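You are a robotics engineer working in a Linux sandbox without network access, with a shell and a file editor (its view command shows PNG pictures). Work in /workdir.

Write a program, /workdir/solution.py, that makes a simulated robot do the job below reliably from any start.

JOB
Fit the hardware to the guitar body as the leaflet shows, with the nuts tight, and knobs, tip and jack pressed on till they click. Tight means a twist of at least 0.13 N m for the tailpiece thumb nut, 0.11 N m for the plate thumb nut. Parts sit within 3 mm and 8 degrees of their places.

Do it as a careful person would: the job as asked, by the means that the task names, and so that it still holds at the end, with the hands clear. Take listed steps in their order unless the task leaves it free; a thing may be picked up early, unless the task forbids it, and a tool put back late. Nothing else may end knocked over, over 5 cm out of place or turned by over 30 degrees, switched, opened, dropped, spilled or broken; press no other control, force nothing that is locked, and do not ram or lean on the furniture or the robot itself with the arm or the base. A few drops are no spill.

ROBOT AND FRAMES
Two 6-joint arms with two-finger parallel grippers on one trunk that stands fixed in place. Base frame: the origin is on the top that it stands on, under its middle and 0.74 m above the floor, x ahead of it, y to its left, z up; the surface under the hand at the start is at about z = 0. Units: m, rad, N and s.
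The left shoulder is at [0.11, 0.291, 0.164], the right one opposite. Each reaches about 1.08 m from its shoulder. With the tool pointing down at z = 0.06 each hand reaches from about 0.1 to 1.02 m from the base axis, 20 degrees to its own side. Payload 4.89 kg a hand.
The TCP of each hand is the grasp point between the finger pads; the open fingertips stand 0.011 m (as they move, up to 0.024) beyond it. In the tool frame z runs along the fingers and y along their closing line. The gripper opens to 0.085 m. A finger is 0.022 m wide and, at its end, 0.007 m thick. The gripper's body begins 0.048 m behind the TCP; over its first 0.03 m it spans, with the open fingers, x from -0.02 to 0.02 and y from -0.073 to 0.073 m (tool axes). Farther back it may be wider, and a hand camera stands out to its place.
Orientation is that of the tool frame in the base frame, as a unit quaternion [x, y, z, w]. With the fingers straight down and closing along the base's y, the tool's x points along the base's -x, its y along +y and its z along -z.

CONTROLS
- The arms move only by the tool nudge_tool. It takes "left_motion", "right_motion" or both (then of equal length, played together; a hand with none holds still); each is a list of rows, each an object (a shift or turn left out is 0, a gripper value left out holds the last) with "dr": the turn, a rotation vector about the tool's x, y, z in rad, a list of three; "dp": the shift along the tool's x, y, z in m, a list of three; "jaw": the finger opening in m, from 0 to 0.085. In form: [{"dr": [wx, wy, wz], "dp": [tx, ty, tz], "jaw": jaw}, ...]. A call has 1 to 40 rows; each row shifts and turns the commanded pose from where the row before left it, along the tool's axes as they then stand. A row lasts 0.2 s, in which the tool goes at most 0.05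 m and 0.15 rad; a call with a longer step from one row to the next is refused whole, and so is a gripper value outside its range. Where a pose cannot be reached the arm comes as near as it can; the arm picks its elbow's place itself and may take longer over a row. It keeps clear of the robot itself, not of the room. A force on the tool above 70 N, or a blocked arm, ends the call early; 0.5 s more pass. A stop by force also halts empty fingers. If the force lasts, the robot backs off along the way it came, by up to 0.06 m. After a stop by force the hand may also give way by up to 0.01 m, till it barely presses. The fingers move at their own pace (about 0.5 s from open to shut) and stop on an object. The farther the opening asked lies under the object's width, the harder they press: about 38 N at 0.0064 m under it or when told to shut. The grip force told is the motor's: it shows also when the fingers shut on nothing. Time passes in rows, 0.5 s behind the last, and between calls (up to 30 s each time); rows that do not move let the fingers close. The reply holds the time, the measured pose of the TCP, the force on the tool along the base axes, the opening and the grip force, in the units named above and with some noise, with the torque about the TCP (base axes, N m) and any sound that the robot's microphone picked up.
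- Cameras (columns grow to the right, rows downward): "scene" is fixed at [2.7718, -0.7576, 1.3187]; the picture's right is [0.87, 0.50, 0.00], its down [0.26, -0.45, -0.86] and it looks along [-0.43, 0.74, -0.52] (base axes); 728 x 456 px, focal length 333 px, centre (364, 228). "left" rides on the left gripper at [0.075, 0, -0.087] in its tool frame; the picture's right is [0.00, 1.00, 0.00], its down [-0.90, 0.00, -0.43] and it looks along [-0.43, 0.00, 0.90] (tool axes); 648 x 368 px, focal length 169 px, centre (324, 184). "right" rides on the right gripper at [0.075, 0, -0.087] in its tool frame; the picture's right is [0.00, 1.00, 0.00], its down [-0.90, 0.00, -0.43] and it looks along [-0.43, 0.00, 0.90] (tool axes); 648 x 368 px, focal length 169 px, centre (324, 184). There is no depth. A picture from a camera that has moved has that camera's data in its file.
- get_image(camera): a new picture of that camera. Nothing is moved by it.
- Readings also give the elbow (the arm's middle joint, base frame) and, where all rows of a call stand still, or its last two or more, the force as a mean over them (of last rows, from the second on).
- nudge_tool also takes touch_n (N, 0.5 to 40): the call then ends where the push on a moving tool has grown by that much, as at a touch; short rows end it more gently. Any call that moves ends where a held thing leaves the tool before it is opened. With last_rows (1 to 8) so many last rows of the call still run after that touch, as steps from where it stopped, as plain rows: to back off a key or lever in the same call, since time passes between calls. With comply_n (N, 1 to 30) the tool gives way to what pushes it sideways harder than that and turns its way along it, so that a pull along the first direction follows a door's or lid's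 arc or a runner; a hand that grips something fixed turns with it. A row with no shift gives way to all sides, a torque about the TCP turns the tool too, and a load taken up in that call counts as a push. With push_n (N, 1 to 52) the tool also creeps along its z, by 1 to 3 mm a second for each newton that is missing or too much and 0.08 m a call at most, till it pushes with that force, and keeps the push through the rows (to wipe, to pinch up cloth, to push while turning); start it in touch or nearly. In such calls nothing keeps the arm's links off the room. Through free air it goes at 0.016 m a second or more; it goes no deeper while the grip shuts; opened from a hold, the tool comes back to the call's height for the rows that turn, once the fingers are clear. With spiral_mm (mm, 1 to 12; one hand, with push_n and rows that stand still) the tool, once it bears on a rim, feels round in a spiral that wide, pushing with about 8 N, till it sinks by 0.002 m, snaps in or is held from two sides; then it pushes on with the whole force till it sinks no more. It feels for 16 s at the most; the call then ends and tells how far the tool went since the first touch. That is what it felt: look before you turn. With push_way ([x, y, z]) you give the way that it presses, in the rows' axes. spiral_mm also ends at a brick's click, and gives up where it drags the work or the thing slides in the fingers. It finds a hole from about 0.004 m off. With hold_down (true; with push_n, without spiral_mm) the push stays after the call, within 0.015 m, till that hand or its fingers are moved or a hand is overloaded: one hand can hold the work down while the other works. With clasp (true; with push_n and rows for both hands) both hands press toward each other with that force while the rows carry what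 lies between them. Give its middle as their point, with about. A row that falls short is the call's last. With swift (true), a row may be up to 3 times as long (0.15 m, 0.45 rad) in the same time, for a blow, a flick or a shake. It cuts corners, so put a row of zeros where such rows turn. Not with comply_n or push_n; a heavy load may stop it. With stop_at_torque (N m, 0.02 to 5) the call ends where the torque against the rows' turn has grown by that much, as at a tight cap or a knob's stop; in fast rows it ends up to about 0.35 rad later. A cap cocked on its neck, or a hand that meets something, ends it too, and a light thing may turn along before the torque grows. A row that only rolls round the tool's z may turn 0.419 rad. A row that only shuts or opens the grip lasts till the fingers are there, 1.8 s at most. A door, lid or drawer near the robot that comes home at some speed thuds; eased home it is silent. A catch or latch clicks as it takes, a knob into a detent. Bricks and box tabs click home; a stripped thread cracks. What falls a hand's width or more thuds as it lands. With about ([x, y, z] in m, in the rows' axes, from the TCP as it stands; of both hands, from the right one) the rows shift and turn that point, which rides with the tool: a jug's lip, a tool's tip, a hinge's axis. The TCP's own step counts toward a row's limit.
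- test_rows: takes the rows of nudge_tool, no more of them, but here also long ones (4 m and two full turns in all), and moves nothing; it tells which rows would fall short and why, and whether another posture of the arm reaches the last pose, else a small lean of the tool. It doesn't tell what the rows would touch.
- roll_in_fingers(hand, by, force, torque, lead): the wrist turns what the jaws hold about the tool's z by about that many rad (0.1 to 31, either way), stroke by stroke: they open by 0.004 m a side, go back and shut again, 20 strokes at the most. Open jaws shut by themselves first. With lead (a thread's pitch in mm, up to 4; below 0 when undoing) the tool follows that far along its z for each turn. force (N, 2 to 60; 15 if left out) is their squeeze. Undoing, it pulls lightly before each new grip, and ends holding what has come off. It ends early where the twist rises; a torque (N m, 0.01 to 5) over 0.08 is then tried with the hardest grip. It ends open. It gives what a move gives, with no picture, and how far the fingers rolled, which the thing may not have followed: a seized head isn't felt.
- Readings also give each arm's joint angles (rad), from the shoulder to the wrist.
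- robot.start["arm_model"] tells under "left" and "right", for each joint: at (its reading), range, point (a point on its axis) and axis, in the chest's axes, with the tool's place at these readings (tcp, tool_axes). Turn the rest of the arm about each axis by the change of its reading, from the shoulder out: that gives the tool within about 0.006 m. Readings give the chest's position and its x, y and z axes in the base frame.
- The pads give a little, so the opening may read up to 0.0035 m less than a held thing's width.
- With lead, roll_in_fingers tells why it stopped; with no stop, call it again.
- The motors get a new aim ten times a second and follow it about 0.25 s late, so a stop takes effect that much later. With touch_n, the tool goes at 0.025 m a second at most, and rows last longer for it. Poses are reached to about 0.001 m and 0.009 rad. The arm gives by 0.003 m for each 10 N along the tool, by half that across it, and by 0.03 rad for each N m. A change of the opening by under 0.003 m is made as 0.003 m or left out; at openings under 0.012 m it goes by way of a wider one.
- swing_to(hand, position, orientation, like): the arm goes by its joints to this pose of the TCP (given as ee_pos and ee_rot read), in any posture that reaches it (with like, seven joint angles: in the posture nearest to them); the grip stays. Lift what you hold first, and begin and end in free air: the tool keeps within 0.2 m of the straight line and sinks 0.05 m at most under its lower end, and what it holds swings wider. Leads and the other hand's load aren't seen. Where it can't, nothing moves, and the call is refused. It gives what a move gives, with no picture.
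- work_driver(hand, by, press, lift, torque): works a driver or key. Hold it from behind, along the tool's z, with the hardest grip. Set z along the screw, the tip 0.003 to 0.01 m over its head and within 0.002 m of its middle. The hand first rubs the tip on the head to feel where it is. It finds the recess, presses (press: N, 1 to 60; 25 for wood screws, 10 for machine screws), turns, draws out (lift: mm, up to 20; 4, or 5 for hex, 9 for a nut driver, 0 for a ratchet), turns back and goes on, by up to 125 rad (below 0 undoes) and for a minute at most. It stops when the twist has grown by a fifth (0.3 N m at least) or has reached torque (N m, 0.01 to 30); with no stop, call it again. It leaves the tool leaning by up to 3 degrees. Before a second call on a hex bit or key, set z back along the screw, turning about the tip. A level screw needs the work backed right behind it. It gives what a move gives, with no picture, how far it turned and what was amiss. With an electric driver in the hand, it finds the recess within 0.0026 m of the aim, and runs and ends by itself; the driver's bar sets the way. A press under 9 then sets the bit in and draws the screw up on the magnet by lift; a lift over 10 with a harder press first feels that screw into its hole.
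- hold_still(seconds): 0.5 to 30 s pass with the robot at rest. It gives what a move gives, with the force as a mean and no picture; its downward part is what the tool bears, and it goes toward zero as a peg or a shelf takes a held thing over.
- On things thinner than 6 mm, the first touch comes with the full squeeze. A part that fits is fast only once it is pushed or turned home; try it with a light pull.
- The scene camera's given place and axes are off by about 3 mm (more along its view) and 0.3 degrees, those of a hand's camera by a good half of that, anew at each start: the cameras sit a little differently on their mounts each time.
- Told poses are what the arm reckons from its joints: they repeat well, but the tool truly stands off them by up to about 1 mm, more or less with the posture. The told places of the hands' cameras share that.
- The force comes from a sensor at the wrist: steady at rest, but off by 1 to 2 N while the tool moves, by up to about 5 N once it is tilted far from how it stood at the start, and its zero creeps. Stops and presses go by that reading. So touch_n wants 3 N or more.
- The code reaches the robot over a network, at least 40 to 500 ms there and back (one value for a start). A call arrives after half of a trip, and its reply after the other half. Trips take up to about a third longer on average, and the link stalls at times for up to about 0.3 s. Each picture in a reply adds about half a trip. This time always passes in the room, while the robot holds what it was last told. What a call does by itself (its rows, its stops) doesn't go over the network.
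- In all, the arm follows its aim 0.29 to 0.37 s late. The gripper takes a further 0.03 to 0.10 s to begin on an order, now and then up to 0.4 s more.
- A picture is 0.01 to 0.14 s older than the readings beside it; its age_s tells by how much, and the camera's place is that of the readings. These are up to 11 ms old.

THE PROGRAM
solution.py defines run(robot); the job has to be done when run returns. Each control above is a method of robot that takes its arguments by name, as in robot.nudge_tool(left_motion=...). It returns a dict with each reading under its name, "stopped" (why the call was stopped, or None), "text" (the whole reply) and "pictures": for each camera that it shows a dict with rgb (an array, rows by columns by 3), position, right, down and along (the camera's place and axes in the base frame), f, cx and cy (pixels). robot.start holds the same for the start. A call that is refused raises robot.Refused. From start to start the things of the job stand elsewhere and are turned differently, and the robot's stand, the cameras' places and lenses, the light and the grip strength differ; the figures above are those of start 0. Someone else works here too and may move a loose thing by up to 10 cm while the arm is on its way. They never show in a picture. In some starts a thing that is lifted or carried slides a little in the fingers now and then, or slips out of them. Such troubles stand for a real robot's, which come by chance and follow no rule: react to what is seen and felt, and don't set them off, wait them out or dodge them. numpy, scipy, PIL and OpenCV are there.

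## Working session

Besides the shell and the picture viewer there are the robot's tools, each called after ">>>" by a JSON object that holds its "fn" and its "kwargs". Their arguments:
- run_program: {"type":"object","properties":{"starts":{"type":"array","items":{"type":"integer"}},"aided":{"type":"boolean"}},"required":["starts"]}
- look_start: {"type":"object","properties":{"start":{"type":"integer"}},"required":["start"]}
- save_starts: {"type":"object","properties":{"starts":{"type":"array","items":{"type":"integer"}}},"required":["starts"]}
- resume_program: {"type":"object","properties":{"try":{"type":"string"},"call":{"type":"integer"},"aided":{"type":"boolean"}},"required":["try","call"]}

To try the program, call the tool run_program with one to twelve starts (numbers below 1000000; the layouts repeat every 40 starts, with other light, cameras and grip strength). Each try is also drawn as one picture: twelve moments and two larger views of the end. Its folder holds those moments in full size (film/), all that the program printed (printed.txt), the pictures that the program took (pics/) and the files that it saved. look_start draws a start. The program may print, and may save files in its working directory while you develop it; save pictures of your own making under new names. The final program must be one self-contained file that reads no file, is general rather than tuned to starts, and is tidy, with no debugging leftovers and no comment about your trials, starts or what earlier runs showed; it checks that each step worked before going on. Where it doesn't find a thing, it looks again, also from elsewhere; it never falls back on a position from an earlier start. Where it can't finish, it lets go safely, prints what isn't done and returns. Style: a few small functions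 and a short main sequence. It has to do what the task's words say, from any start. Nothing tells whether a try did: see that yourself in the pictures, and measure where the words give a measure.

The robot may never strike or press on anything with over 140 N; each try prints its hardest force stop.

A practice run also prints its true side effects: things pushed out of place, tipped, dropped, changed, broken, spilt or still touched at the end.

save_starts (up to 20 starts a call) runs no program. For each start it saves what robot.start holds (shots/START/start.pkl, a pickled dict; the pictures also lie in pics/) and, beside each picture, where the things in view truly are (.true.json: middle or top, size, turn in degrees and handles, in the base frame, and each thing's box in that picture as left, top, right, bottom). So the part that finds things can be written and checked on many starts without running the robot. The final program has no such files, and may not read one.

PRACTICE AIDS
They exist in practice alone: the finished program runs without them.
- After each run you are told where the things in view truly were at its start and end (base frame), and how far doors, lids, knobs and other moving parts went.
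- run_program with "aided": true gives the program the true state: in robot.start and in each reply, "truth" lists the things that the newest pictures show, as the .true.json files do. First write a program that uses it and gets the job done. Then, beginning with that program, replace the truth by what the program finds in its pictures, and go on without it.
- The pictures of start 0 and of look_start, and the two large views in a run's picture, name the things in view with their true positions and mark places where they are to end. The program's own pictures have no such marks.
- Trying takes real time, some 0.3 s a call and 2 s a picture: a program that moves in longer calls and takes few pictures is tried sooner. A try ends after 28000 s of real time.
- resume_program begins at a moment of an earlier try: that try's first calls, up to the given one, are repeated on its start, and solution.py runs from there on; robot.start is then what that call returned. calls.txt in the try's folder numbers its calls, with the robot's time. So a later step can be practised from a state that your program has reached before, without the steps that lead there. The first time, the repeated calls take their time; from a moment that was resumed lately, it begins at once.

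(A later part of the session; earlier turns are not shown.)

```bash
cd /workdir; cat src/a_core.py src/b_arm.py
```

```text
"""Fits the hardware to the guitar body, in the order of the leaflet."""
from contextlib import suppress
from itertools import product

import cv2
import numpy as np
from numpy.lib.stride_tricks import sliding_window_view
from scipy.interpolate import CubicSpline
from scipy.spatial.transform import Rotation

MM = 0.001
X, Y, Z = np.eye(3)
DOWN = np.diag([-1.0, 1.0, -1.0])
RANDOM = np.random.default_rng(0)


class Trouble(Exception):
    """A step did not work. place tells where and how a part was left, if that is known."""

    def __init__(self, text, place=None):
        super().__init__(text)
        self.place = place


# ---------------------------------------------------------------- geometry

def rot(vector):
    return Rotation.from_rotvec(vector).as_matrix()


def rotvec(matrix):
    return Rotation.from_matrix(matrix).as_rotvec()


def wrap(angle):
    return (angle + np.pi) % (2 * np.pi) - np.pi


def unit(vectors):
    return vectors / np.linalg.norm(vectors, axis=-1, keepdims=True)


def twist_and_lean(matrix):
    """Splits a rotation into a turn about the vertical and the lean that follows it."""
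    quat = Rotation.from_matrix(matrix).as_quat()
    twist = wrap(2 * np.arctan2(quat[2], quat[3]))
    return twist, rotvec(matrix @ rot(-twist * Z))


class Pose:
    def __init__(self, p=(0, 0, 0), R=np.eye(3)):
        self.p, self.R = np.array(p, float), np.array(R, float)

    def __matmul__(self, other):
        if isinstance(other, Pose):
            return Pose(self @ other.p, self.R @ other.R)
        return np.asarray(other) @ self.R.T + self.p

    def __add__(self, shift):
        return Pose(self.p + shift, self.R)

    def inv(self):
        return Pose(-self.p @ self.R, self.R.T)

    def at_height(self, z):
        return Pose([*self.p[:2], z], self.R)

    @property
    def yaw(self):
        return np.arctan2(self.R[1, 0], self.R[0, 0])


def level(p, yaw=0.0):
    return Pose(p, rot(yaw * Z))


def pointing_down(p, yaw=0.0):
    """A tool pose; the fingers close across the direction yaw, and the camera is behind."""
    return Pose(p, rot(yaw * Z) @ DOWN)


class Outline:
    """Edge points and the ways along the edge; the outside is on the right hand, seen from above."""

    def __init__(self, points, ways):
        self.points, self.ways = np.reshape(points, (-1, 3)), np.reshape(ways, (-1, 3))

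    def __add__(self, other):
        return Outline(np.vstack([self.points, other.points]), np.vstack([self.ways, other.ways]))

    def __neg__(self):
        return Outline(self.points, -self.ways)

    def moved(self, pose):
        return Outline(pose @ self.points, self.ways @ pose.R.T)

    def cast(self, eye):
        here = cast(self.points, eye)
        return Outline(here, unit(cast(self.points + MM * self.ways, eye) - here + 1e-12))


def cast(points, eye):
    """Points as an eye sees them on the plane z = 0."""
    return eye + (points - eye) * eye[2] / (eye[2] - points[:, 2:])


def mm(*values):
    return np.array(values) * MM


def along(corners, spacing):
    """Evenly spaced points on the lines from corner to corner."""
    steps = np.diff(corners, axis=0)
    ends = np.cumsum([0, *np.linalg.norm(steps, axis=1)])
    count = max(2, round(ends[-1] / spacing))
    lengths = (np.arange(count) + 0.5) * ends[-1] / count
    line = np.searchsorted(ends, lengths) - 1
    return Outline(corners[line] + (lengths - ends[line])[:, None] * unit(steps[line]), unit(steps[line]))


def rounded(length, width, radius, z=0, x=0, y=0):
    """The corners of a rounded rectangle, or of a circle, from measures in mm."""
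    angles = (np.arange(32) + 0.5) * np.pi / 16
    arc = np.column_stack([np.cos(angles), np.sin(angles), np.zeros(32)])
    return (radius * arc + np.sign(arc) * [length / 2 - radius, width / 2 - radius, 0] + [x, y, z]) * MM


def around(corners, spacing):
    return along(np.vstack([corners, corners[:1]]), spacing)


def silhouette(pieces, eye, spacing):
    """The outline that convex pieces show to an eye."""
    ahead = unit(np.vstack(pieces).mean(axis=0) - eye)
    across = unit(np.cross(ahead, np.eye(3)[abs(ahead).argmin()]))

    def flat(points):
        local = (points - eye) @ np.column_stack([across, np.cross(across, ahead), ahead])
        return (local[:, :2] / local[:, 2:]).astype(np.float32)

    hulls = [piece[cv2.convexHull(flat(piece), returnPoints=False).ravel()] for piece in pieces]
    outlines = []
    for hull in hulls:
        edge = around(hull, spacing)
        shown = np.ones(len(edge.points), bool)
        for other in (flat(other) for other in hulls if other is not hull):
            way, to = unit(np.roll(other, -1, axis=0) - other), flat(edge.points)[:, None] - other
            shown &= (way[:, 0] * to[..., 1] - way[:, 1] * to[..., 0]).min(axis=1) < 0.3 * MM / np.linalg.norm(eye)
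        outlines.append(Outline(edge.points[shown], edge.ways[shown]))
    return sum(outlines[1:], outlines[0])


# ---------------------------------------------------------------- pictures

CLEAR_ROWS = 196    # the fingers show below this row of a hand camera


class View:
    """A picture of a hand camera, corrected for the camera's mount and colour cast.

    colours holds, as logarithms, the brightness against the bench top, the redness and the yellowness.
    """

    def __init__(self, picture, mount, balance, zero=0.0):
        self.rgb = picture['rgb'][:CLEAR_ROWS] * np.float32(balance)
        logs = cv2.GaussianBlur(np.log((self.rgb + 10) / 138), (0, 0), 0.5)
        self.colours = logs @ np.float32([[1 / 3, 1, 0], [1 / 3, -1, 1], [1 / 3, 0, -1]])
        axes = np.column_stack([picture['right'], picture['down'], picture['along']])
        self.camera = Pose(picture['position'] - zero * Z, rot(rotvec(axes))) @ mount
        self.f, self.centre = picture['f'], np.array([picture['cx'], picture['cy']]) - 0.5

    def pixels(self, points, camera=None):
        local = (camera or self.camera).inv() @ points
        return self.centre + self.f * local[..., :2] / np.maximum(local[..., 2:], MM)

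    def shows(self, point, margin=0):
        return np.all(abs(self.pixels(point) - [self.centre[0], CLEAR_ROWS / 2]) < [self.centre[0] - margin, CLEAR_ROWS / 2 - margin])

    def plan(self, image, points):
        """The image's values at an array of points."""
        pixels = self.pixels(points)
        return read(image, pixels if pixels.ndim == 3 else pixels[None]).reshape(*pixels.shape[:-1], -1)


def read(image, pixels):
    """The image's values at a 2-D array of pixels; NaN outside of it."""
    values = cv2.remap(image, pixels.astype(np.float32), None, cv2.INTER_LINEAR, borderValue=[np.nan] * 4)
    return values.reshape(*pixels.shape[:2], -1)


def blueness(view):
    return view.rgb[..., 2] - view.rgb[..., 0]


def brightness(view):
    return 60 * np.log(view.rgb.mean(axis=2) + 10)


def grid(centre, half_x, half_y, cell):
    xs, ys = (np.arange(-round(h / cell), round(h / cell) + 1) * cell for h in (half_x, half_y))
    return np.stack(np.meshgrid(xs, ys, [0.0], indexing='ij'), -1)[:, :, 0] + centre


def edge_field(image, contrast):
    """Edges as complex numbers of size up to 1. The angle is the way in which a grey image falls, or twice the
    direction across an edge in a colour image."""
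    down, right = np.gradient(image, axis=(0, 1))
    slope = np.nan_to_num(down + 1j * right).astype(np.complex64)
    power = (abs(slope) ** 2).sum(axis=2) + contrast ** 2
    return -slope[..., 0] / np.sqrt(power) if image.shape[2] == 1 else (slope ** 2).sum(axis=2) / power


def stamp(field, points, cell, margin):
    """For each point, the field's values at that offset from each cell that lies within the field's margin."""
    offsets = np.clip(np.round(points[:, :2] / cell).astype(int), -margin, margin) + margin
    return sliding_window_view(field, np.subtract(field.shape, 2 * margin))[offsets[:, 0], offsets[:, 1]]


def outward(outline):
    return (outline.ways[:, 1] - 1j * outline.ways[:, 0]).astype(np.complex64)


def sides(outline, yaw):
    """Four rows that tell which of the points face ahead, left, back and right."""
    return np.round((np.angle(outward(outline)) - yaw) / (np.pi / 2)) % 4 == np.arange(4)[:, None]


def find_edges(view, image, outline, camera, reach, contrast):
    """Where, within reach pixels of each point, the image falls most steeply outwards (changes most, if in colour)."""
    at = view.pixels(outline.points, camera)
    way = unit(view.pixels(outline.points + MM * outline.ways, camera) - at + 1e-9) @ [[0, 1], [-1, 0]]
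    steps = np.arange(-reach - 1, reach + 1.01, 0.25)
    profile = read(image, at[:, None] + steps[:, None] * way[:, None])
    fall = profile[:, :-8] - profile[:, 8:]
    fall = np.nan_to_num(fall[..., 0] if fall.shape[2] == 1 else np.linalg.norm(fall, axis=2))
    peak = fall.argmax(axis=1)
    top = fall.max(axis=1)
    weight = np.maximum(fall - 0.6 * top[:, None], 0) * (abs(np.arange(fall.shape[1]) - peak[:, None]) <= 5)
    offset = weight @ steps[4:-4] / (weight.sum(axis=1) + 1e-9)
    seen = np.isfinite(profile).all(axis=(1, 2))
    found = seen & (top > contrast) & (peak > 0) & (peak < fall.shape[1] - 1)
    return seen, found, at + offset[:, None] * way, way


def match(views, channel, shape, pose, play, reaches, contrast, mount_play=(0,) * 6):
    """Moves a pose (and the camera's mount) till a shape lies on the edges in the views.

    shape gives the outline for an eye's place in its frame; play tells how far each of x, y, z and the turns
    about its own axes may be off. Blur makes a thing look a little fatter or thinner, which is allowed for.
    Returns the pose, the share of the outline that was met on all sides, and the change to the mount.
    """
    play = np.concatenate([play, mount_play, [0.2]])
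    free = play > 0
    images = [cv2.GaussianBlur(channel(view), (0, 0), 0.6) for view in views]

    def unpack(values):
        change = np.zeros(13)
        change[free] = values * play[free]
        return Pose(pose.p + change[:3], pose.R @ rot(change[3:6])), Pose(change[6:9], rot(change[9:12]))

    def misses(values):
        placed, mount = unpack(values)
        return np.concatenate([((view.pixels(placed @ point, view.camera @ mount) - pixel) * way).sum(axis=1)
                               for view, (point, pixel, way) in zip(views, edges)]) + values[-1] * play[-1]

    values = np.zeros(free.sum())
    for reach in reaches:
        (placed, mount), edges, shown, facing = unpack(values), [], 0, []
        for view, image in zip(views, images):
            outline = shape(placed.inv() @ view.camera.p).moved(placed)
            seen, found, pixels, ways = find_edges(view, image, outline, view.camera @ mount, reach, contrast)
            edges.append((placed.inv() @ outline.points[found], pixels[found], ways[found]))
            shown += sides(outline, placed.yaw)[:, seen].sum(axis=1)
            facing.append(sides(outline, placed.yaw)[:, found])
        miss = misses(values)
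        slopes = np.column_stack([misses(values + 0.01 * e) - miss for e in np.eye(len(values))]) / 0.01
        for _ in range(5):
            weighted = slopes.T / (1 + (miss / (0.2 * reach)) ** 2) / 0.4 ** 2
            values = values - np.linalg.solve(weighted @ slopes + np.eye(len(values)), weighted @ miss + values)
            miss = misses(values)
    placed, mount = unpack(values)
    met = np.hstack(facing)[:, abs(miss) < 0.7].sum(axis=1)
    return placed, np.prod((met + 0.5) / (shown + 1)) ** 0.25, mount


# ---------------------------------------------------------------- arms

UPPER_ARM, FOREARM, SHOULDER_Z, SIDE_STEP, WRIST, HAND = 0.425, 0.392, 0.164, 0.134, 0.1, 0.242
CAMERA = np.array([0.075, 0, -0.087])
OPEN = 0.085


def finger_tips(opening):
    """How far the fingertips stand beyond the TCP."""
    return np.interp(opening, [0, 0.02, 0.035, 0.05, 0.06, 0.085], [0.024, 0.0242, 0.0233, 0.021, 0.0189, 0.011])


class Arm:
    def __init__(self, robot, side):
        self.robot, self.side = robot, side
        self.inward = -1 if side == 'left' else 1
        self.base = np.array([*robot.start['arm_model'][side]['point'][0][:2], SHOULDER_Z])
        self.mount, self.balance, self.zero, self.fastened = Pose(), np.ones(3), 0.0, False
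        self.take(robot.start)

    def take(self, reply, aim=None):
        """Notes the readings. The arm lands a little off its aim, so the aim is reckoned as a running mean."""
        def value(name):
            return np.array(reply[f'{self.side}_{name}'])
        self.pose = Pose(value('ee_pos') - self.zero * Z, Rotation.from_quat(value('ee_rot')).as_matrix())
        self.opening, self.joints = value('width'), value('joint angles')
        self.holding = value('grip_force') > 8 and self.opening > 0.8 * MM
        self.stopped = reply['stopped']
        self.fastened |= 'snap' in reply['text'].partition('heard')[2]
        way = np.linalg.norm(aim.p - self.aim.p) if aim else 0
        self.arrived = aim and not self.stopped and np.linalg.norm(self.pose.p - aim.p) < 2.5 * MM + 0.015 * way
        self.trust = 1 - 1 / (1.05 + self.trust + (way / 0.06) ** 2) if self.arrived else 1
        aim = aim or self.pose
        self.aim = Pose(aim.p + self.trust * (self.pose.p - aim.p), rot(self.trust * rotvec(self.pose.R @ aim.R.T)) @ aim.R)

    def nudge(self, rows, aim=None, **options):
        self.take(self.robot.nudge_tool(**{f'{self.side}_motion': rows}, **options), aim)

    def look(self):
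        return View(self.robot.get_image(camera=self.side)['pictures'][self.side], self.mount, self.balance, self.zero)

    def bearing(self, pose):
        """The direction in which the arm stretches out to a pose."""
        x, y = (pose @ (-HAND * Z) - self.base)[:2]
        return np.arctan2(y, x) - self.inward * np.arcsin(min(SIDE_STEP / np.hypot(x, y), 1))

    def wrist_link(self, pose):
        """The direction of the link that carries the hand."""
        return unit(np.cross(pose.R[:, 2], rot(self.bearing(pose) * Z) @ Y))

    def wrist_turn(self, pose):
        x, y, _ = -self.wrist_link(pose) @ pose.R
        return np.arctan2(y, x)

    def balls(self, pose):
        """Centres and radii of balls that cover arm and hand at a pose; None if it is out of reach."""
        ahead = rot(self.bearing(pose) * Z) @ X
        aside = self.inward * np.cross(Z, ahead)
        head = pose @ (-HAND * Z)
        wrist = head - WRIST * self.wrist_link(pose) - SIDE_STEP * aside
        span = np.linalg.norm(wrist - self.base)
        if not 0.15 < span < UPPER_ARM + FOREARM - 0.015 or abs(self.wrist_turn(pose)) > 2.9:
            return None
        rise = (np.arctan2((wrist - self.base)[2], (wrist - self.base) @ ahead)
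                + np.arccos((span ** 2 + UPPER_ARM ** 2 - FOREARM ** 2) / (2 * span * UPPER_ARM)))
        elbow = self.base + UPPER_ARM * (np.cos(rise) * ahead + np.sin(rise) * Z)
        links = [(self.base, self.base + 0.158 * aside, 0.06), (self.base + SIDE_STEP * aside, elbow + SIDE_STEP * aside, 0.054), (elbow, wrist, 0.045),
                 (wrist, wrist + SIDE_STEP * aside, 0.045), (head, pose @ (-0.11 * Z), 0.045),
                 (pose @ [0, -0.055, -0.065], pose @ [0, 0.055, -0.065], 0.022),
                 (pose @ (CAMERA - 0.02 * Y - 0.01 * Z), pose @ (CAMERA + 0.02 * Y - 0.01 * Z), 0.025)]
        return (np.vstack([np.linspace(a, b, 20) for a, b, _ in links]), np.repeat([r for _, _, r in links], 20))

    def path(self, start, goal, step):
        """Poses on the straight way to a goal; the wrist turns the way round that its stops allow."""
        (twist, lean), (end_twist, end_lean) = twist_and_lean(start.R @ DOWN), twist_and_lean(goal.R @ DOWN)
        spin = self.wrist_turn(goal) - self.wrist_turn(start) + wrap(self.bearing(goal) - self.bearing(start))
        spin += wrap(end_twist - twist - spin)
        count = int(max(np.linalg.norm(goal.p - start.p) / step, (abs(spin) + np.linalg.norm(end_lean - lean)) / 0.14))
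        return [Pose(start.p + t * (goal.p - start.p), rot(lean + t * (end_lean - lean)) @ rot((twist + t * spin) * Z) @ DOWN)
                for t in np.linspace(0, 1, count + 2)[1:]]

    def follow(self, goals, jaw=None, step=0.045, **options):
        poses = [self.aim]
        for goal in goals:
            poses += self.path(poses[-1], goal, step)
        rows = [{'dp': (a.inv() @ b.p).tolist(), 'dr': rotvec(a.R.T @ b.R).tolist()} for a, b in zip(poses, poses[1:])]
        if jaw is not None:
            rows[0]['jaw'] = float(min(jaw, OPEN))
        for first in range(0, len(rows), 40):
            self.nudge(rows[first:first + 40], poses[:first + 41][-1], **options)
            if self.stopped:
                break

    def go(self, *goals, **options):
        carrying = self.holding and options.get('jaw') is None
        self.follow(goals, **options)
        if not self.arrived and not self.stopped:
            self.follow(goals[-1:], **options)
        if carrying and not self.holding:
            raise Trouble('a part slipped from the fingers', Pose(self.pose.p, self.pose.R @ DOWN))
        if not self.arrived:
            raise Trouble(f'the {self.side} arm did not get there ({self.stopped or "out of reach"})')

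    def settle(self, goal):
        """Bobs up and down till the tool stands squarely over a goal."""
        self.go(goal, step=0.015)
        for slack in (0.25, 0.25, 0.25, 0.3, 0.3, 0.35, 0.35, 0.4):
            if np.linalg.norm((self.pose.p - goal.p)[:2]) < slack * MM:
                break
            self.go(goal + 4 * MM * Z, goal)

    def touch(self, goal, beyond, way=-Z, force=5):
        """Goes straight on along a way, till a little beyond a goal or till something is felt. Returns how far short
        of the goal it ended."""
        self.follow([self.aim + ((goal.p - self.aim.p) @ way + beyond) * way], step=1.5 * MM, touch_n=force)
        return (goal.p - self.pose.p) @ way

    def push(self, force, rows, **options):
        self.nudge([{}] * rows, push_n=force, **options)

    def rise(self, height=0.04):
        """Straight up in one row, which also takes back what is left of a push."""
        self.nudge([{'dp': (height * self.pose.R[2]).tolist()}])

    def jaw(self, opening):
        self.nudge([{'jaw': float(np.clip(opening, 0, OPEN))}], self.aim)

    def elbow_up(self):
        """Swings an arm that stands bent over backwards into the usual posture."""
        if abs(wrap(self.inward * self.joints[0] - self.bearing(self.pose))) < 0.3:
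            return
        self.go(pointing_down(self.base + [0.026, -0.22 * self.inward, 0.26]))
        for ahead, out, up in ((0.36, 0, 0.26), (0.3, 0, 0.3), (0.25, -0.05, 0.3), (0.36, 0.05, 0.3), (0.36, 0.2, 0.24)):
            goal = pointing_down(self.base + [ahead, -out * self.inward, up])
            like = [self.inward * self.bearing(goal), -0.3, 0, 1.7, 1.4, np.pi / 2, -self.inward * self.wrist_turn(goal)]
            try:
                return self.take(self.robot.swing_to(hand=self.side, position=goal.p.tolist(), like=like,
                                                     orientation=Rotation.from_matrix(goal.R).as_quat().tolist()))
            except self.robot.Refused:
                continue
        raise Trouble(f'the {self.side} arm could not be unfolded')
```

```bash
cd /workdir; cat src/c_body.py src/d_parts.py
```

```text
# ---------------------------------------------------------------- the guitar body and the leaflet

# Body frame: on the top face in the middle of the bridge pickup's cavity, x towards the tail.
BODY_TOP = 0.0435
BODY_RIM = np.array([
    (-191.8, -32.7), (-201.6, -48.0), (-230.0, -82.7), (-251.4, -107.9), (-250.9, -120.6), (-238.7, -130.7),
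    (-217.5, -134.1), (-169.5, -129.4), (-128.3, -122.0), (-104.7, -121.9), (-75.0, -124.9), (-17.5, -141.1),
    (16.5, -152.7), (50.8, -164.1), (77.9, -166.0), (110.8, -162.3), (144.5, -149.5), (167.3, -129.9),
    (176.8, -118.2), (185.6, -105.8), (194.4, -86.7), (200.4, -63.2), (202.3, -42.2), (202.5, -12.2),
    (202.8, 20.8), (196.5, 83.3), (171.9, 127.8), (137.4, 156.2), (111.5, 163.6), (69.6, 164.5), (43.3, 158.5),
    (1.6, 141.8), (-20.7, 126.6), (-43.3, 119.3), (-64.3, 119.2), (-82.0, 122.1), (-107.6, 130.8),
    (-137.0, 126.8), (-149.8, 114.3), (-153.2, 90.6), (-154.7, 72.6), (-155.5, 57.7), (-158.5, 36.7)]) * MM
NECK_POCKET = mm((-153, 27.9, 0), (-124.3, 27.9, 0), (-124.3, -27.9, 0), (-178, -27.9, 0))
CAVITIES = {'cream pickup': rounded(36.1, 87, 0.1, x=-86), 'black pickup': rounded(36.1, 87, 0.1),
            'control plate': rounded(115.5, 24.5, 0.1, x=76.1, y=96.9), 'barrel jack': rounded(13.6, 13.6, 6.8, x=151.1, y=-75.2)}
CAVITY_FLOOR = BODY_TOP - 0.0156
POSTS = [(46, -37, 21), (46, 37, 21), (96, -41, 25), (96, 41, 25), (0, 97, 11), (152, 97, 11)]
SHAFTS = [(u, 97, 18) for u in (29, 56, 88, 120)]


def body_outline(fitted):
    """The edges of the blue top face that the fitted parts leave bare."""
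    lengths = np.cumsum([0, *np.linalg.norm(np.diff(BODY_RIM, axis=0), axis=1)])
    curve = CubicSpline(lengths, np.column_stack([BODY_RIM, np.zeros(len(BODY_RIM))]))
    stations = np.arange(0, lengths[-1], 10 * MM)
    return sum((-around(corners, 6 * MM) for name, corners in CAVITIES.items() if name not in [seat.part.name for seat in fitted]),
               Outline(curve(stations), unit(curve(stations, 1))) + along(NECK_POCKET, 7 * MM))


def body_relief(fitted):
    """The height of the body with the fitted parts, for each square millimetre of its frame."""
    shapes = [(BODY_RIM, BODY_TOP)] + [(corners, CAVITY_FLOOR) for corners in (NECK_POCKET, *CAVITIES.values())]
    solids = [seat.home @ piece for seat in fitted for piece in seat.part.pieces]
    solids += [rounded(6, 6, 3, z, u, v) for u, v, z in POSTS + SHAFTS * any(seat.part is PLATE for seat in fitted)]
    shapes += sorted(((cv2.convexHull(np.float32(solid[:, :2]))[:, 0], BODY_TOP + solid[:, 2].max()) for solid in solids),
                     key=lambda shape: shape[1])
    relief = np.zeros((600, 600))
    for corners, height in shapes:
        cv2.fillPoly(relief, [np.int32(np.round(corners[:, 1::-1] / MM + 300))], height)
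    return relief


SLIDE = (0.02, 0.02, 0, 0, 0, 0.1)      # the play of a thing that lies flat at a known height


def spot_body(view, outline):
    """The body's pose from a picture that shows most of it, or None."""
    cell, margin = 4 * MM, 70
    places = grid([0.58, 0.25, BODY_TOP], 0.2 + margin * cell, 0.3 + margin * cell, cell)
    field = edge_field(view.plan(cv2.GaussianBlur(blueness(view), (0, 0), 1.5), places), 4)
    best, pose = -np.inf, None
    for yaw in np.radians(np.arange(0, 360, 3)):
        turned = outline.moved(level(np.zeros(3), yaw))
        scores = np.tensordot(outward(turned).conj(), stamp(field, turned.points, cell, margin), 1).real
        if scores.max() > best:
            best, pose = scores.max(), level(places[margin:-margin, margin:-margin].reshape(-1, 3)[scores.argmax()], yaw)
    pose, share, _ = match([view], blueness, lambda eye: outline, pose, SLIDE, (5, 3, 2), 10)
    return pose if share > 0.5 else None


def white_balance(view):
    """The gains that make the bench top, the greyest thing in a view from high up, mid grey."""
    samples = view.plan(view.rgb, grid([0.55, view.camera.p[1], 0], 0.22, 0.5, 0.01)).reshape(-1, 3) + 1
    samples = samples[np.isfinite(samples[:, 0])]
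    grey = np.ones(3)
    for _ in range(3):
        tint = np.log(samples / grey).std(axis=1)
        grey = np.median(samples[tint <= np.percentile(tint, 35)], axis=0)
    return 128 / grey


# Leaflet frame: on the bench under the middle of the top edge, x towards the reader.
LEAFLET_LEAN, LEAFLET_HALF, LEAFLET_LENGTH = np.radians(29.5), 0.213, 0.303
LEAFLET_FACE = Pose([0, 0, 0.264], rot((np.pi / 2 - LEAFLET_LEAN) * Y))     # x down the sheet, z out of it
LEAFLET_PROP = Pose([0.036, 0, 0.2], rot(np.radians(112) * Y))


def spot_leaflet(view):
    """The leaflet's pose, or None: a bright top edge over a dark title, on a sheet full of print."""
    light = brightness(view)
    ink = np.minimum(cv2.morphologyEx(light, cv2.MORPH_BLACKHAT, np.ones((9, 9))) / 30, 1)
    glint = np.minimum(cv2.morphologyEx(light, cv2.MORPH_TOPHAT, np.ones((5, 5))) / 15, 1)
    ink, glint = cv2.GaussianBlur(ink, (0, 0), 1.5), cv2.GaussianBlur(glint, (0, 0), 0.8)
    across, title = np.linspace(-0.2, 0.2, 21), np.linspace(-0.195, 0.158, 21)
    cues = [(glint, 0, across, 1), (ink, 0, across, -1), (ink, -0.01, across, -1), (ink, 0.016, title, 1),
            (ink, 0.026, title, 1), (ink, 0.02, [-0.195, -0.185, 0.148, 0.158], 0.5),
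            (ink, 0.02, [-0.212, -0.209, 0.172, 0.18, 0.19, 0.2], -0.7),
            (glint, 0, [-0.208, -0.2, 0.2, 0.208], 0.3), (glint, 0, [-0.23, -0.222, 0.222, 0.23], -0.3)]

    def score(places, yaw):
        total = 0
        for image, down, sideways, weight in cues:
            points = level(np.zeros(3), yaw) @ LEAFLET_FACE @ np.array([[down, y, 0] for y in sideways])
            total += weight * np.nan_to_num(view.plan(image, places.reshape(-1, 1, 3) + points)).mean(axis=(1, 2))
        return total

    pose = level([0.22, 0.17, 0])
    for places, yaws in ((grid(0, 0.15, 0.33, 4 * MM)[:, ::2], np.arange(-24, 25, 1.5)),
                         (grid(0, 0.012, 0.08, 1.5 * MM)[:, ::2], np.arange(-2.5, 2.6, 0.5))):
        places, yaws = places + pose.p, pose.yaw + np.radians(yaws)
        scores = np.array([score(places, yaw) for yaw in yaws])
        turn, place = np.unravel_index(scores.argmax(), scores.shape)
        pose = level(places.reshape(-1, 3)[place], yaws[turn])
    return pose if scores.max() > 0.9 else None


def gap_to_leaflet(balls, leaflet):
    """The least gap between some balls and the sheet or the prop behind it."""
    centres, radii = balls
    gaps = []
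    for face, length, half in ((LEAFLET_FACE, LEAFLET_LENGTH, LEAFLET_HALF), (LEAFLET_PROP, 0.215, 0.115)):
        local = (leaflet @ face).inv() @ centres
        gaps.append(np.linalg.norm(local - np.clip(local, [0, -half, -4 * MM], [length, half, 0]), axis=1) - radii)
    return np.min(gaps)


# ---------------------------------------------------------------- the parts

BOARD_TOP = 0.009


def slab(length, width, radius, low, high, bevel=0):
    return np.vstack([rounded(length - 2 * inset, width - 2 * inset, radius - inset, z)
                      for inset, z in {(0, low), (0, high - bevel), (bevel, high)}])


def drum(diameter, low, high, bevel=0):
    return slab(diameter, diameter, diameter / 2, low, high, bevel)


class Part:
    """A kind of part. Its frame lies in its middle, with x along it and z up as it is fitted.

    pieces are convex; depth is how far the fingers reach down its sides; colour and spread are in the units of
    View.colours; marks are places (x, z) on its top or bottom that differ from the rest of it by about tint, and so
    tell which way round it lies, unless it is symmetric; gains tell what brightness, redness and yellowness count
    for in its edges.
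    """

    def __init__(self, name, pieces, depth, colour, spread, marks, tint=(-0.3, 0, 0), gains=(100, 170, 170), symmetric=False):
        self.name, self.pieces, self.depth, self.symmetric = name, pieces, depth * MM, symmetric
        self.colour, self.spread, self.gains = np.float32([colour, spread, gains])
        self.marks, self.tint = np.insert(mm(*marks), 1, 0, axis=1), np.array(tint)
        self.corners = np.vstack(pieces)
        self.size, self.top = np.ptp(self.corners, axis=0), self.corners[:, 2].max()
        self.round = self.size[0] < 0.03
        self.cell = max(self.size[0] / 40, 1.25 * MM)

    def under(self, turn):
        """How far its lowest point lies under its middle."""
        return -(self.corners @ turn[2]).min()

    def foot(self, pose):
        return pose.p[2] - self.under(pose.R)

    def standing(self, pose, floor):
        """A pose set upright on a floor."""
        return level([*pose.p[:2], floor + self.under(np.eye(3))], pose.yaw)

    def rests(self):
        """The ways in which it can lie, each with the turns about the vertical that look different."""
        yaws = np.arange(0, np.pi, 3.6 * self.cell / self.size.max())
        if self.round:
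            lying = [(rot(lean * Y), [*yaws, *yaws + np.pi]) for lean in [np.pi / 2] + [1.31] * (self is JACK)]
            rests = [(np.eye(3), [0]), *lying, (rot(np.pi * X), [0])]
        else:
            leans = [63, -63] if self is PLATE else [45, -45, 90, -90, 135, -135] if self.pieces is PICKUP else [90]
            rests = [(rot(lean * X), yaws) for lean in np.radians([0, *leans, 180])]
        return rests[:-1] if self.symmetric else rests

    def rolls(self, turn):
        return self.round and abs(turn[2, 2]) < 0.7

    def askew(self, turn):
        """Whether it is a thick part that has no flat side up."""
        return self.rolls(turn) or self.pieces is PICKUP and abs(turn[2, 1:]).max() < 0.8

    def upper_side(self, turn):
        """The way in which the side that is up faces, in its own frame."""
        up = turn[2] * [self.rolls(turn), not self.round and self is not PLATE, 1]
        return unit(up if self.askew(turn) and not self.round else up * (abs(up) == abs(up).max()))

    def edges(self, turn, eye=None, pieces=None):
        """The edges that show best: the rim of the side that is up, or the silhouette if it lies askew."""
        over = 0.25 * self.upper_side(turn)
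        eye, spacing, inverted = over if eye is None else eye, 1.3 * self.cell, over[2] < -0.24
        if self is JACK and inverted:
            return silhouette(self.pieces, eye, spacing) + silhouette(self.pieces[1:], over, spacing)
        pieces = self.pieces[:1] if self is PLATE else self.pieces[1:] if self.pieces is PICKUP and inverted else pieces or self.pieces
        return silhouette(pieces, eye if self.askew(turn) else over, spacing)

    def face(self, turn):
        """Points on the side that is up, as it is turned. Only there its own colour shows: steep sides mirror the ground."""
        if self.rolls(turn):
            points = np.vstack([piece * [1, 1, 0.5] + piece[:, 2].mean() / 2 * Z for piece in self.pieces])
            return points[unit(points * [1, 1, 0]) @ turn[2] > 0.8] @ turn.T
        rim, up = self.edges(turn, pieces=self.pieces is PICKUP and PICKUP[:1]), self.upper_side(turn)
        inset = 8.5 * MM if self is PLATE and up[2] > 0 else min(2.5 * MM, self.size[1] / 6)
        return (rim.points - inset * np.cross(rim.ways, up)) @ turn.T

    def likeness(self, seen, turn):
        """How near some colours come to that of the side that is up. Both pickups are black underneath."""
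        model = BLACK_PICKUP if self is CREAM_PICKUP and turn[2, 2] < -0.8 else self
        return np.float32(np.nan_to_num(1 / (1 + (((seen - model.colour) / model.spread) ** 4).sum(axis=-1))))


PICKUP = [slab(86, 35, 5, -9, 14, 1.5), slab(82, 31.5, 0.2, -14, -9)]      # the cover and its black base
POLES = [(x, 14) for x in np.linspace(-23, 23, 6)]
FRAME = ([np.vstack([rounded(101, 7, 1, 4, y=21.5 * s), rounded(101, 5, 1, -4, y=22.5 * s)]) for s in (-1, 1)]
         + [np.vstack([rounded(7, 50, 1, 4, x=47 * s), rounded(5, 50, 1, -4, x=48 * s)]) for s in (-1, 1)])
STEEL = (-0.25, 0.05, 0.06), (0.9, 0.16, 0.22)
CREAM_PICKUP = Part('cream pickup', PICKUP, 10, (0.15, 0.05, 0.14), (0.7, 0.12, 0.12), POLES, (-0.15, 0, 0))
BLACK_PICKUP = Part('black pickup', PICKUP, 10, (-1.0, 0, 0), (0.9, 0.15, 0.15), POLES, (0.15, 0, 0))
RING = Part('pickup ring', FRAME, 6.5, (0.45, 0.02, -0.01), (0.5, 0.1, 0.1), [(-25, 4), (0, 4), (25, 4)], symmetric=True)
COLLAR = Part('bridge collar', [drum(15.2, -4, 4, 1.5)], 6.5, (-0.2, 0.23, 0.7), (0.9, 0.14, 0.35), [(0, 4)], symmetric=True)
TAILPIECE = Part('tailpiece', [slab(106, 18, 5, -6.5, 6.5, 0.7)], 11, (-1.15, -0.02, -0.02), (0.85, 0.15, 0.15), [(-41, 6.5), (41, 6.5)],
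                 symmetric=True)
BRIDGE = Part('guitar bridge', [slab(92, 14, 3, -7, 3), slab(60, 7, 0.5, 3, 7)], 12, (-0.35, 0.08, 0.3), (0.9, 0.17, 0.45),
              [(x, 5.5) for x in np.linspace(-25, 25, 6)], (0, 0, 0.3))
TAIL_NUT = Part('tailpiece thumb nut', [drum(18.6, -5.5, 5.5, 1.3)], 7, *STEEL, [(0, 5.5)], symmetric=True)
JACK = Part('barrel jack', [drum(20.7, 2, 10.5, 0.6), drum(13, -10, 2)], 8, *STEEL, [(0, 10.5)])
PLATE = Part('control plate', [slab(174, 34, 11, -4, -1.3, 0.9), slab(112, 22, 8, -15, -4)], 5.7, (0.1, 0.03, 0.01), (0.65, 0.1, 0.12),
             [(23, 0.1), (-9, 0.1), (48, -15)], [(-0.3, 0, 0), (-0.3, 0, 0), (0, 0.15, 0)])
PLATE_NUT = Part('plate thumb nut', [drum(16, -5, 5, 1.3)], 6.5, (-1.4, 0.02, -0.02), (0.85, 0.2, 0.2), [(0, 5)], symmetric=True)
TIP = Part('switch tip', [drum(11.5, -8.2, 8.2, 2.5)], 12, (-0.7, 1.05, -0.02), (0.8, 0.5, 0.22), [(0, -8.2)])
KNOB = Part('guitar knob', [drum(20, -8.5, 8.5, 2.4)], 12, (-0.3, 0.46, 0.9), (0.7, 0.2, 0.45), [(0, -8.5)], gains=(130, 60, 60))
NUTS = TAIL_NUT, PLATE_NUT      # they look alike from both sides, but take the thread from one side only
LOOKALIKES = {CREAM_PICKUP: BLACK_PICKUP, TAIL_NUT: JACK}


def mosaic(part, turn, views, places):
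    """The edges and the part's colour at some places, summed over the views, and their weight: steep views count most."""
    edges, like, total = 0, 0, 0
    for view in views:
        plan = view.plan(view.colours, places)
        weight = np.float32(unit(view.camera.p - places)[..., 2] ** 6 * np.isfinite(plan[..., 0]))
        edges += weight * edge_field(plan * part.gains, 3)
        like, total = like + weight * part.likeness(plan, turn), total + weight
    return edges, like, total


def rate(outline, face, yaw, edges, like, cell, margin):
    """For each cell, how well edges run along each of the four sides of an outline, and how right the face's colour is."""
    facing = sides(outline, yaw)
    weights = np.complex64(facing / np.maximum(facing.sum(axis=1, keepdims=True), 1) * outward(outline).conj() ** 2)
    return np.vstack([np.tensordot(weights, stamp(edges, outline.points, cell, margin), 1).real,
                      stamp(like, face[::2], cell, margin).mean(axis=0, keepdims=True)])


def spot(part, views, centre, half, floors):
    """Scores and rough poses of what looks like the part round a centre, the best first.

    In a small field each view is held against the outline that it would show, in a wide one all against that from above.
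    """
    groups = [([view], view.camera.p) for view in views] if max(half) < 0.05 else [(views, None)]
    cell, margin = part.cell, int(0.65 * np.linalg.norm(part.size) / part.cell)
    found = []
    for (rest, yaws), floor in product(part.rests(), floors):
        middle = np.array([*centre[:2], floor + part.under(rest)])
        rim = (part.edges(rest).points @ rest[2]).mean() * Z
        places = grid(middle + rim, *np.add(half, margin * cell), cell)
        layers = [mosaic(part, rest, group, places) for group, _ in groups]
        total, scores = 0.05 + sum(layer[2] for layer in layers), []
        for yaw in yaws:
            turn, rates = rot(yaw * Z) @ rest, 0
            face = part.face(turn) - rim
            for (edges, like, _), (_, eye) in zip(layers, groups):
                eye = 0.25 * Z if eye is None else eye - middle
                outline = part.edges(turn, eye @ turn).moved(Pose(-rim, turn)).cast(eye - rim)
                rates = rates + rate(outline, cast(face, eye - rim), yaw, edges / total, like / total, cell, margin)
            scores.append(np.prod(np.maximum(rates[:4], 0.03), axis=0) ** 0.25 * rates[4])
        best, turn = np.max(scores, axis=0), np.argmax(scores, axis=0)
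        found += [(best[i, j], Pose(places[i + margin, j + margin] - rim, rot(yaws[turn[i, j]] * Z) @ rest))
                  for i, j in np.argwhere((best > 0.1) & (best == cv2.dilate(best, np.ones((11, 11)))))]
    return sorted(found, key=lambda entry: -entry[0])


def fit(part, views, pose, tilted=False):
    """Refines a rough pose, on the level or tilted. Returns a score, made of edges, colour and marks, and the pose."""
    turns = np.multiply([0.1 if part.round else 3 * part.size[1], 0.1, 0.1 * (not part.round)], tilted or np.round(abs(pose.R[2])))
    fitted, share, _ = match(views, lambda view: view.colours * part.gains, lambda eye: part.edges(pose.R, eye), pose,
                             (0.003, 0.003, 0.002 * tilted, *turns), (3, 2, 2, 1.5) if part.round else (4, 3, 3, 2, 2, 1.5), 6)
    face, like, marked = fitted @ (part.face(pose.R) @ pose.R), [], []
    slant, hidden = (-0.3, 0.2) if part is BRIDGE else (0.3, 0.5)     # its saddles stand out, and show from the side too
    for view in views:
        colours = view.plan(view.colours, face)
        like += [*part.likeness(colours[np.isfinite(colours[:, 0])], pose.R)]
        tints = view.plan(view.colours, fitted @ part.marks) - np.nanmedian(colours, axis=0)
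        shown = unit(fitted.inv() @ view.camera.p)[2] * np.sign(part.marks[:, 2]) > slant
        marked += [*((tints * part.tint).sum(axis=1) / (part.tint ** 2).sum(axis=-1))[shown]]
    marked = np.maximum(np.nanmean(marked), 0) if np.isfinite(marked).any() else hidden
    fitted.why = share, np.mean(like), marked
    return np.nan_to_num(share ** 2 * np.mean(like) * (0.5 + marked / (1 + marked))), fitted


def tumble(part, views, pose):
    """Seeks a leaning pose near a rough one: varies it at random, round after round, and keeps the trials that fit best."""
    rim, face, up = part.edges(pose.R), part.face(pose.R)[::2] @ pose.R, part.upper_side(pose.R)
    facing = unit(sides(rim.moved(pose), pose.yaw) + 1e-9) ** 2
    spread = [0.8, 0.8, 0, 0.01, 0.01, 0.01] if part.round else [1, 0.4, 0.2, 0.02, 0.02, 0.02]
    likes, turns, places = [part.likeness(view.colours, pose.R) for view in views], pose.R[None], pose.p[None]
    for blur in np.linspace(2.5, 1, 6):
        fields = [edge_field(cv2.GaussianBlur(view.colours * part.gains, (0, 0), blur), 3) for view in views]
        for _ in range(4):
            parents, pivots = RANDOM.integers(len(places), size=500), RANDOM.choice(rim.points, 500)[..., None]
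            steps = RANDOM.normal(0, spread, (500, 6)) * RANDOM.integers(2, size=(500, 6)) * RANDOM.random((500, 1)) ** 2 * (blur - 0.6) / 1.6
            turned = turns[parents] @ rot(steps[:, :3])
            places = np.vstack([places, places[parents] + ((turns[parents] - turned) @ pivots)[..., 0] + steps[:, 3:]])
            turns, met, like = np.vstack([turns, turned]), [], 0
            for view, field, image in zip(views, fields, likes):
                here, ahead, inside = (view.pixels(points @ turns.transpose(0, 2, 1) + places[:, None])
                                       for points in (rim.points, rim.points + MM * rim.ways, face))
                edges = read(np.dstack([field.real, field.imag]), here) @ [1, 1j]
                met.append(np.nan_to_num(edges * (unit(ahead - here + 1e-9) @ [1, 1j]) ** 2).real @ facing.T)
                like += np.nan_to_num(read(image, inside)).mean(axis=(1, 2))
            scores = np.sqrt(np.maximum(np.hstack(met), 0) + 0.1).mean(axis=1) ** 2 * like
            best = np.argsort(-scores * (turns[:, 2] @ up > (0.15 if part is PLATE else 0.71)))[:40]
            turns, places = turns[best], places[best]
    return Pose(places[0], turns[0])


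def recognise(part, views, centre, floors):
    """Scores and poses that a part may have near a centre, in views from close by."""
    found = spot(part, views, centre, [0.02 if part.round else 0.03] * 2, floors)
    kinds = [[pose for _, pose in found if round(1.7 * pose.R[2, 2]) == up] for up in range(-2, 3)]
    rough = [pose for poses in kinds for pose in poses[:4]]
    rough += [part.standing(pose, part.foot(pose)) for pose in rough if pose.R[2, 2] < -0.9]
    rough += [Pose(pose.p, rot(np.pi * Z) @ pose.R) for pose in rough if part is PLATE or abs(pose.R[2, 2]) < 0.5]
    results = [fit(part, views, pose) for pose in rough]
    leaning = [pose for pose in rough if part.askew(pose.R)]
    if not part.round or all(score < 0.6 for score, _ in results):
        leaning += [tumble(part, views, pose) for poses in kinds for pose in poses[:2] if not part.askew(pose.R)]
    if part is PLATE:
        leaning += [pose @ Pose(-5.3 * MM * Z, rot(np.pi * X)) for pose in leaning]
        leaning += [pose @ level(0 * Z, np.pi) for pose in leaning]
    for score, pose in (fit(part, views, pose, tilted=True) for pose in leaning):
        clearly = not part.round and abs(pose.R[2, :2 if part in (RING, PLATE) else 1]).max() > 0.07 or part.askew(pose.R)
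        afloat = max(part.foot(pose) - max(floors) - (0.014 if part.round and pose.R[2, 2] > 0.95 else 0.005), 0)
        results.append(((0.9 if clearly else 0.72) * score / (1 + (afloat / 0.005) ** 2), pose))
    return results
```

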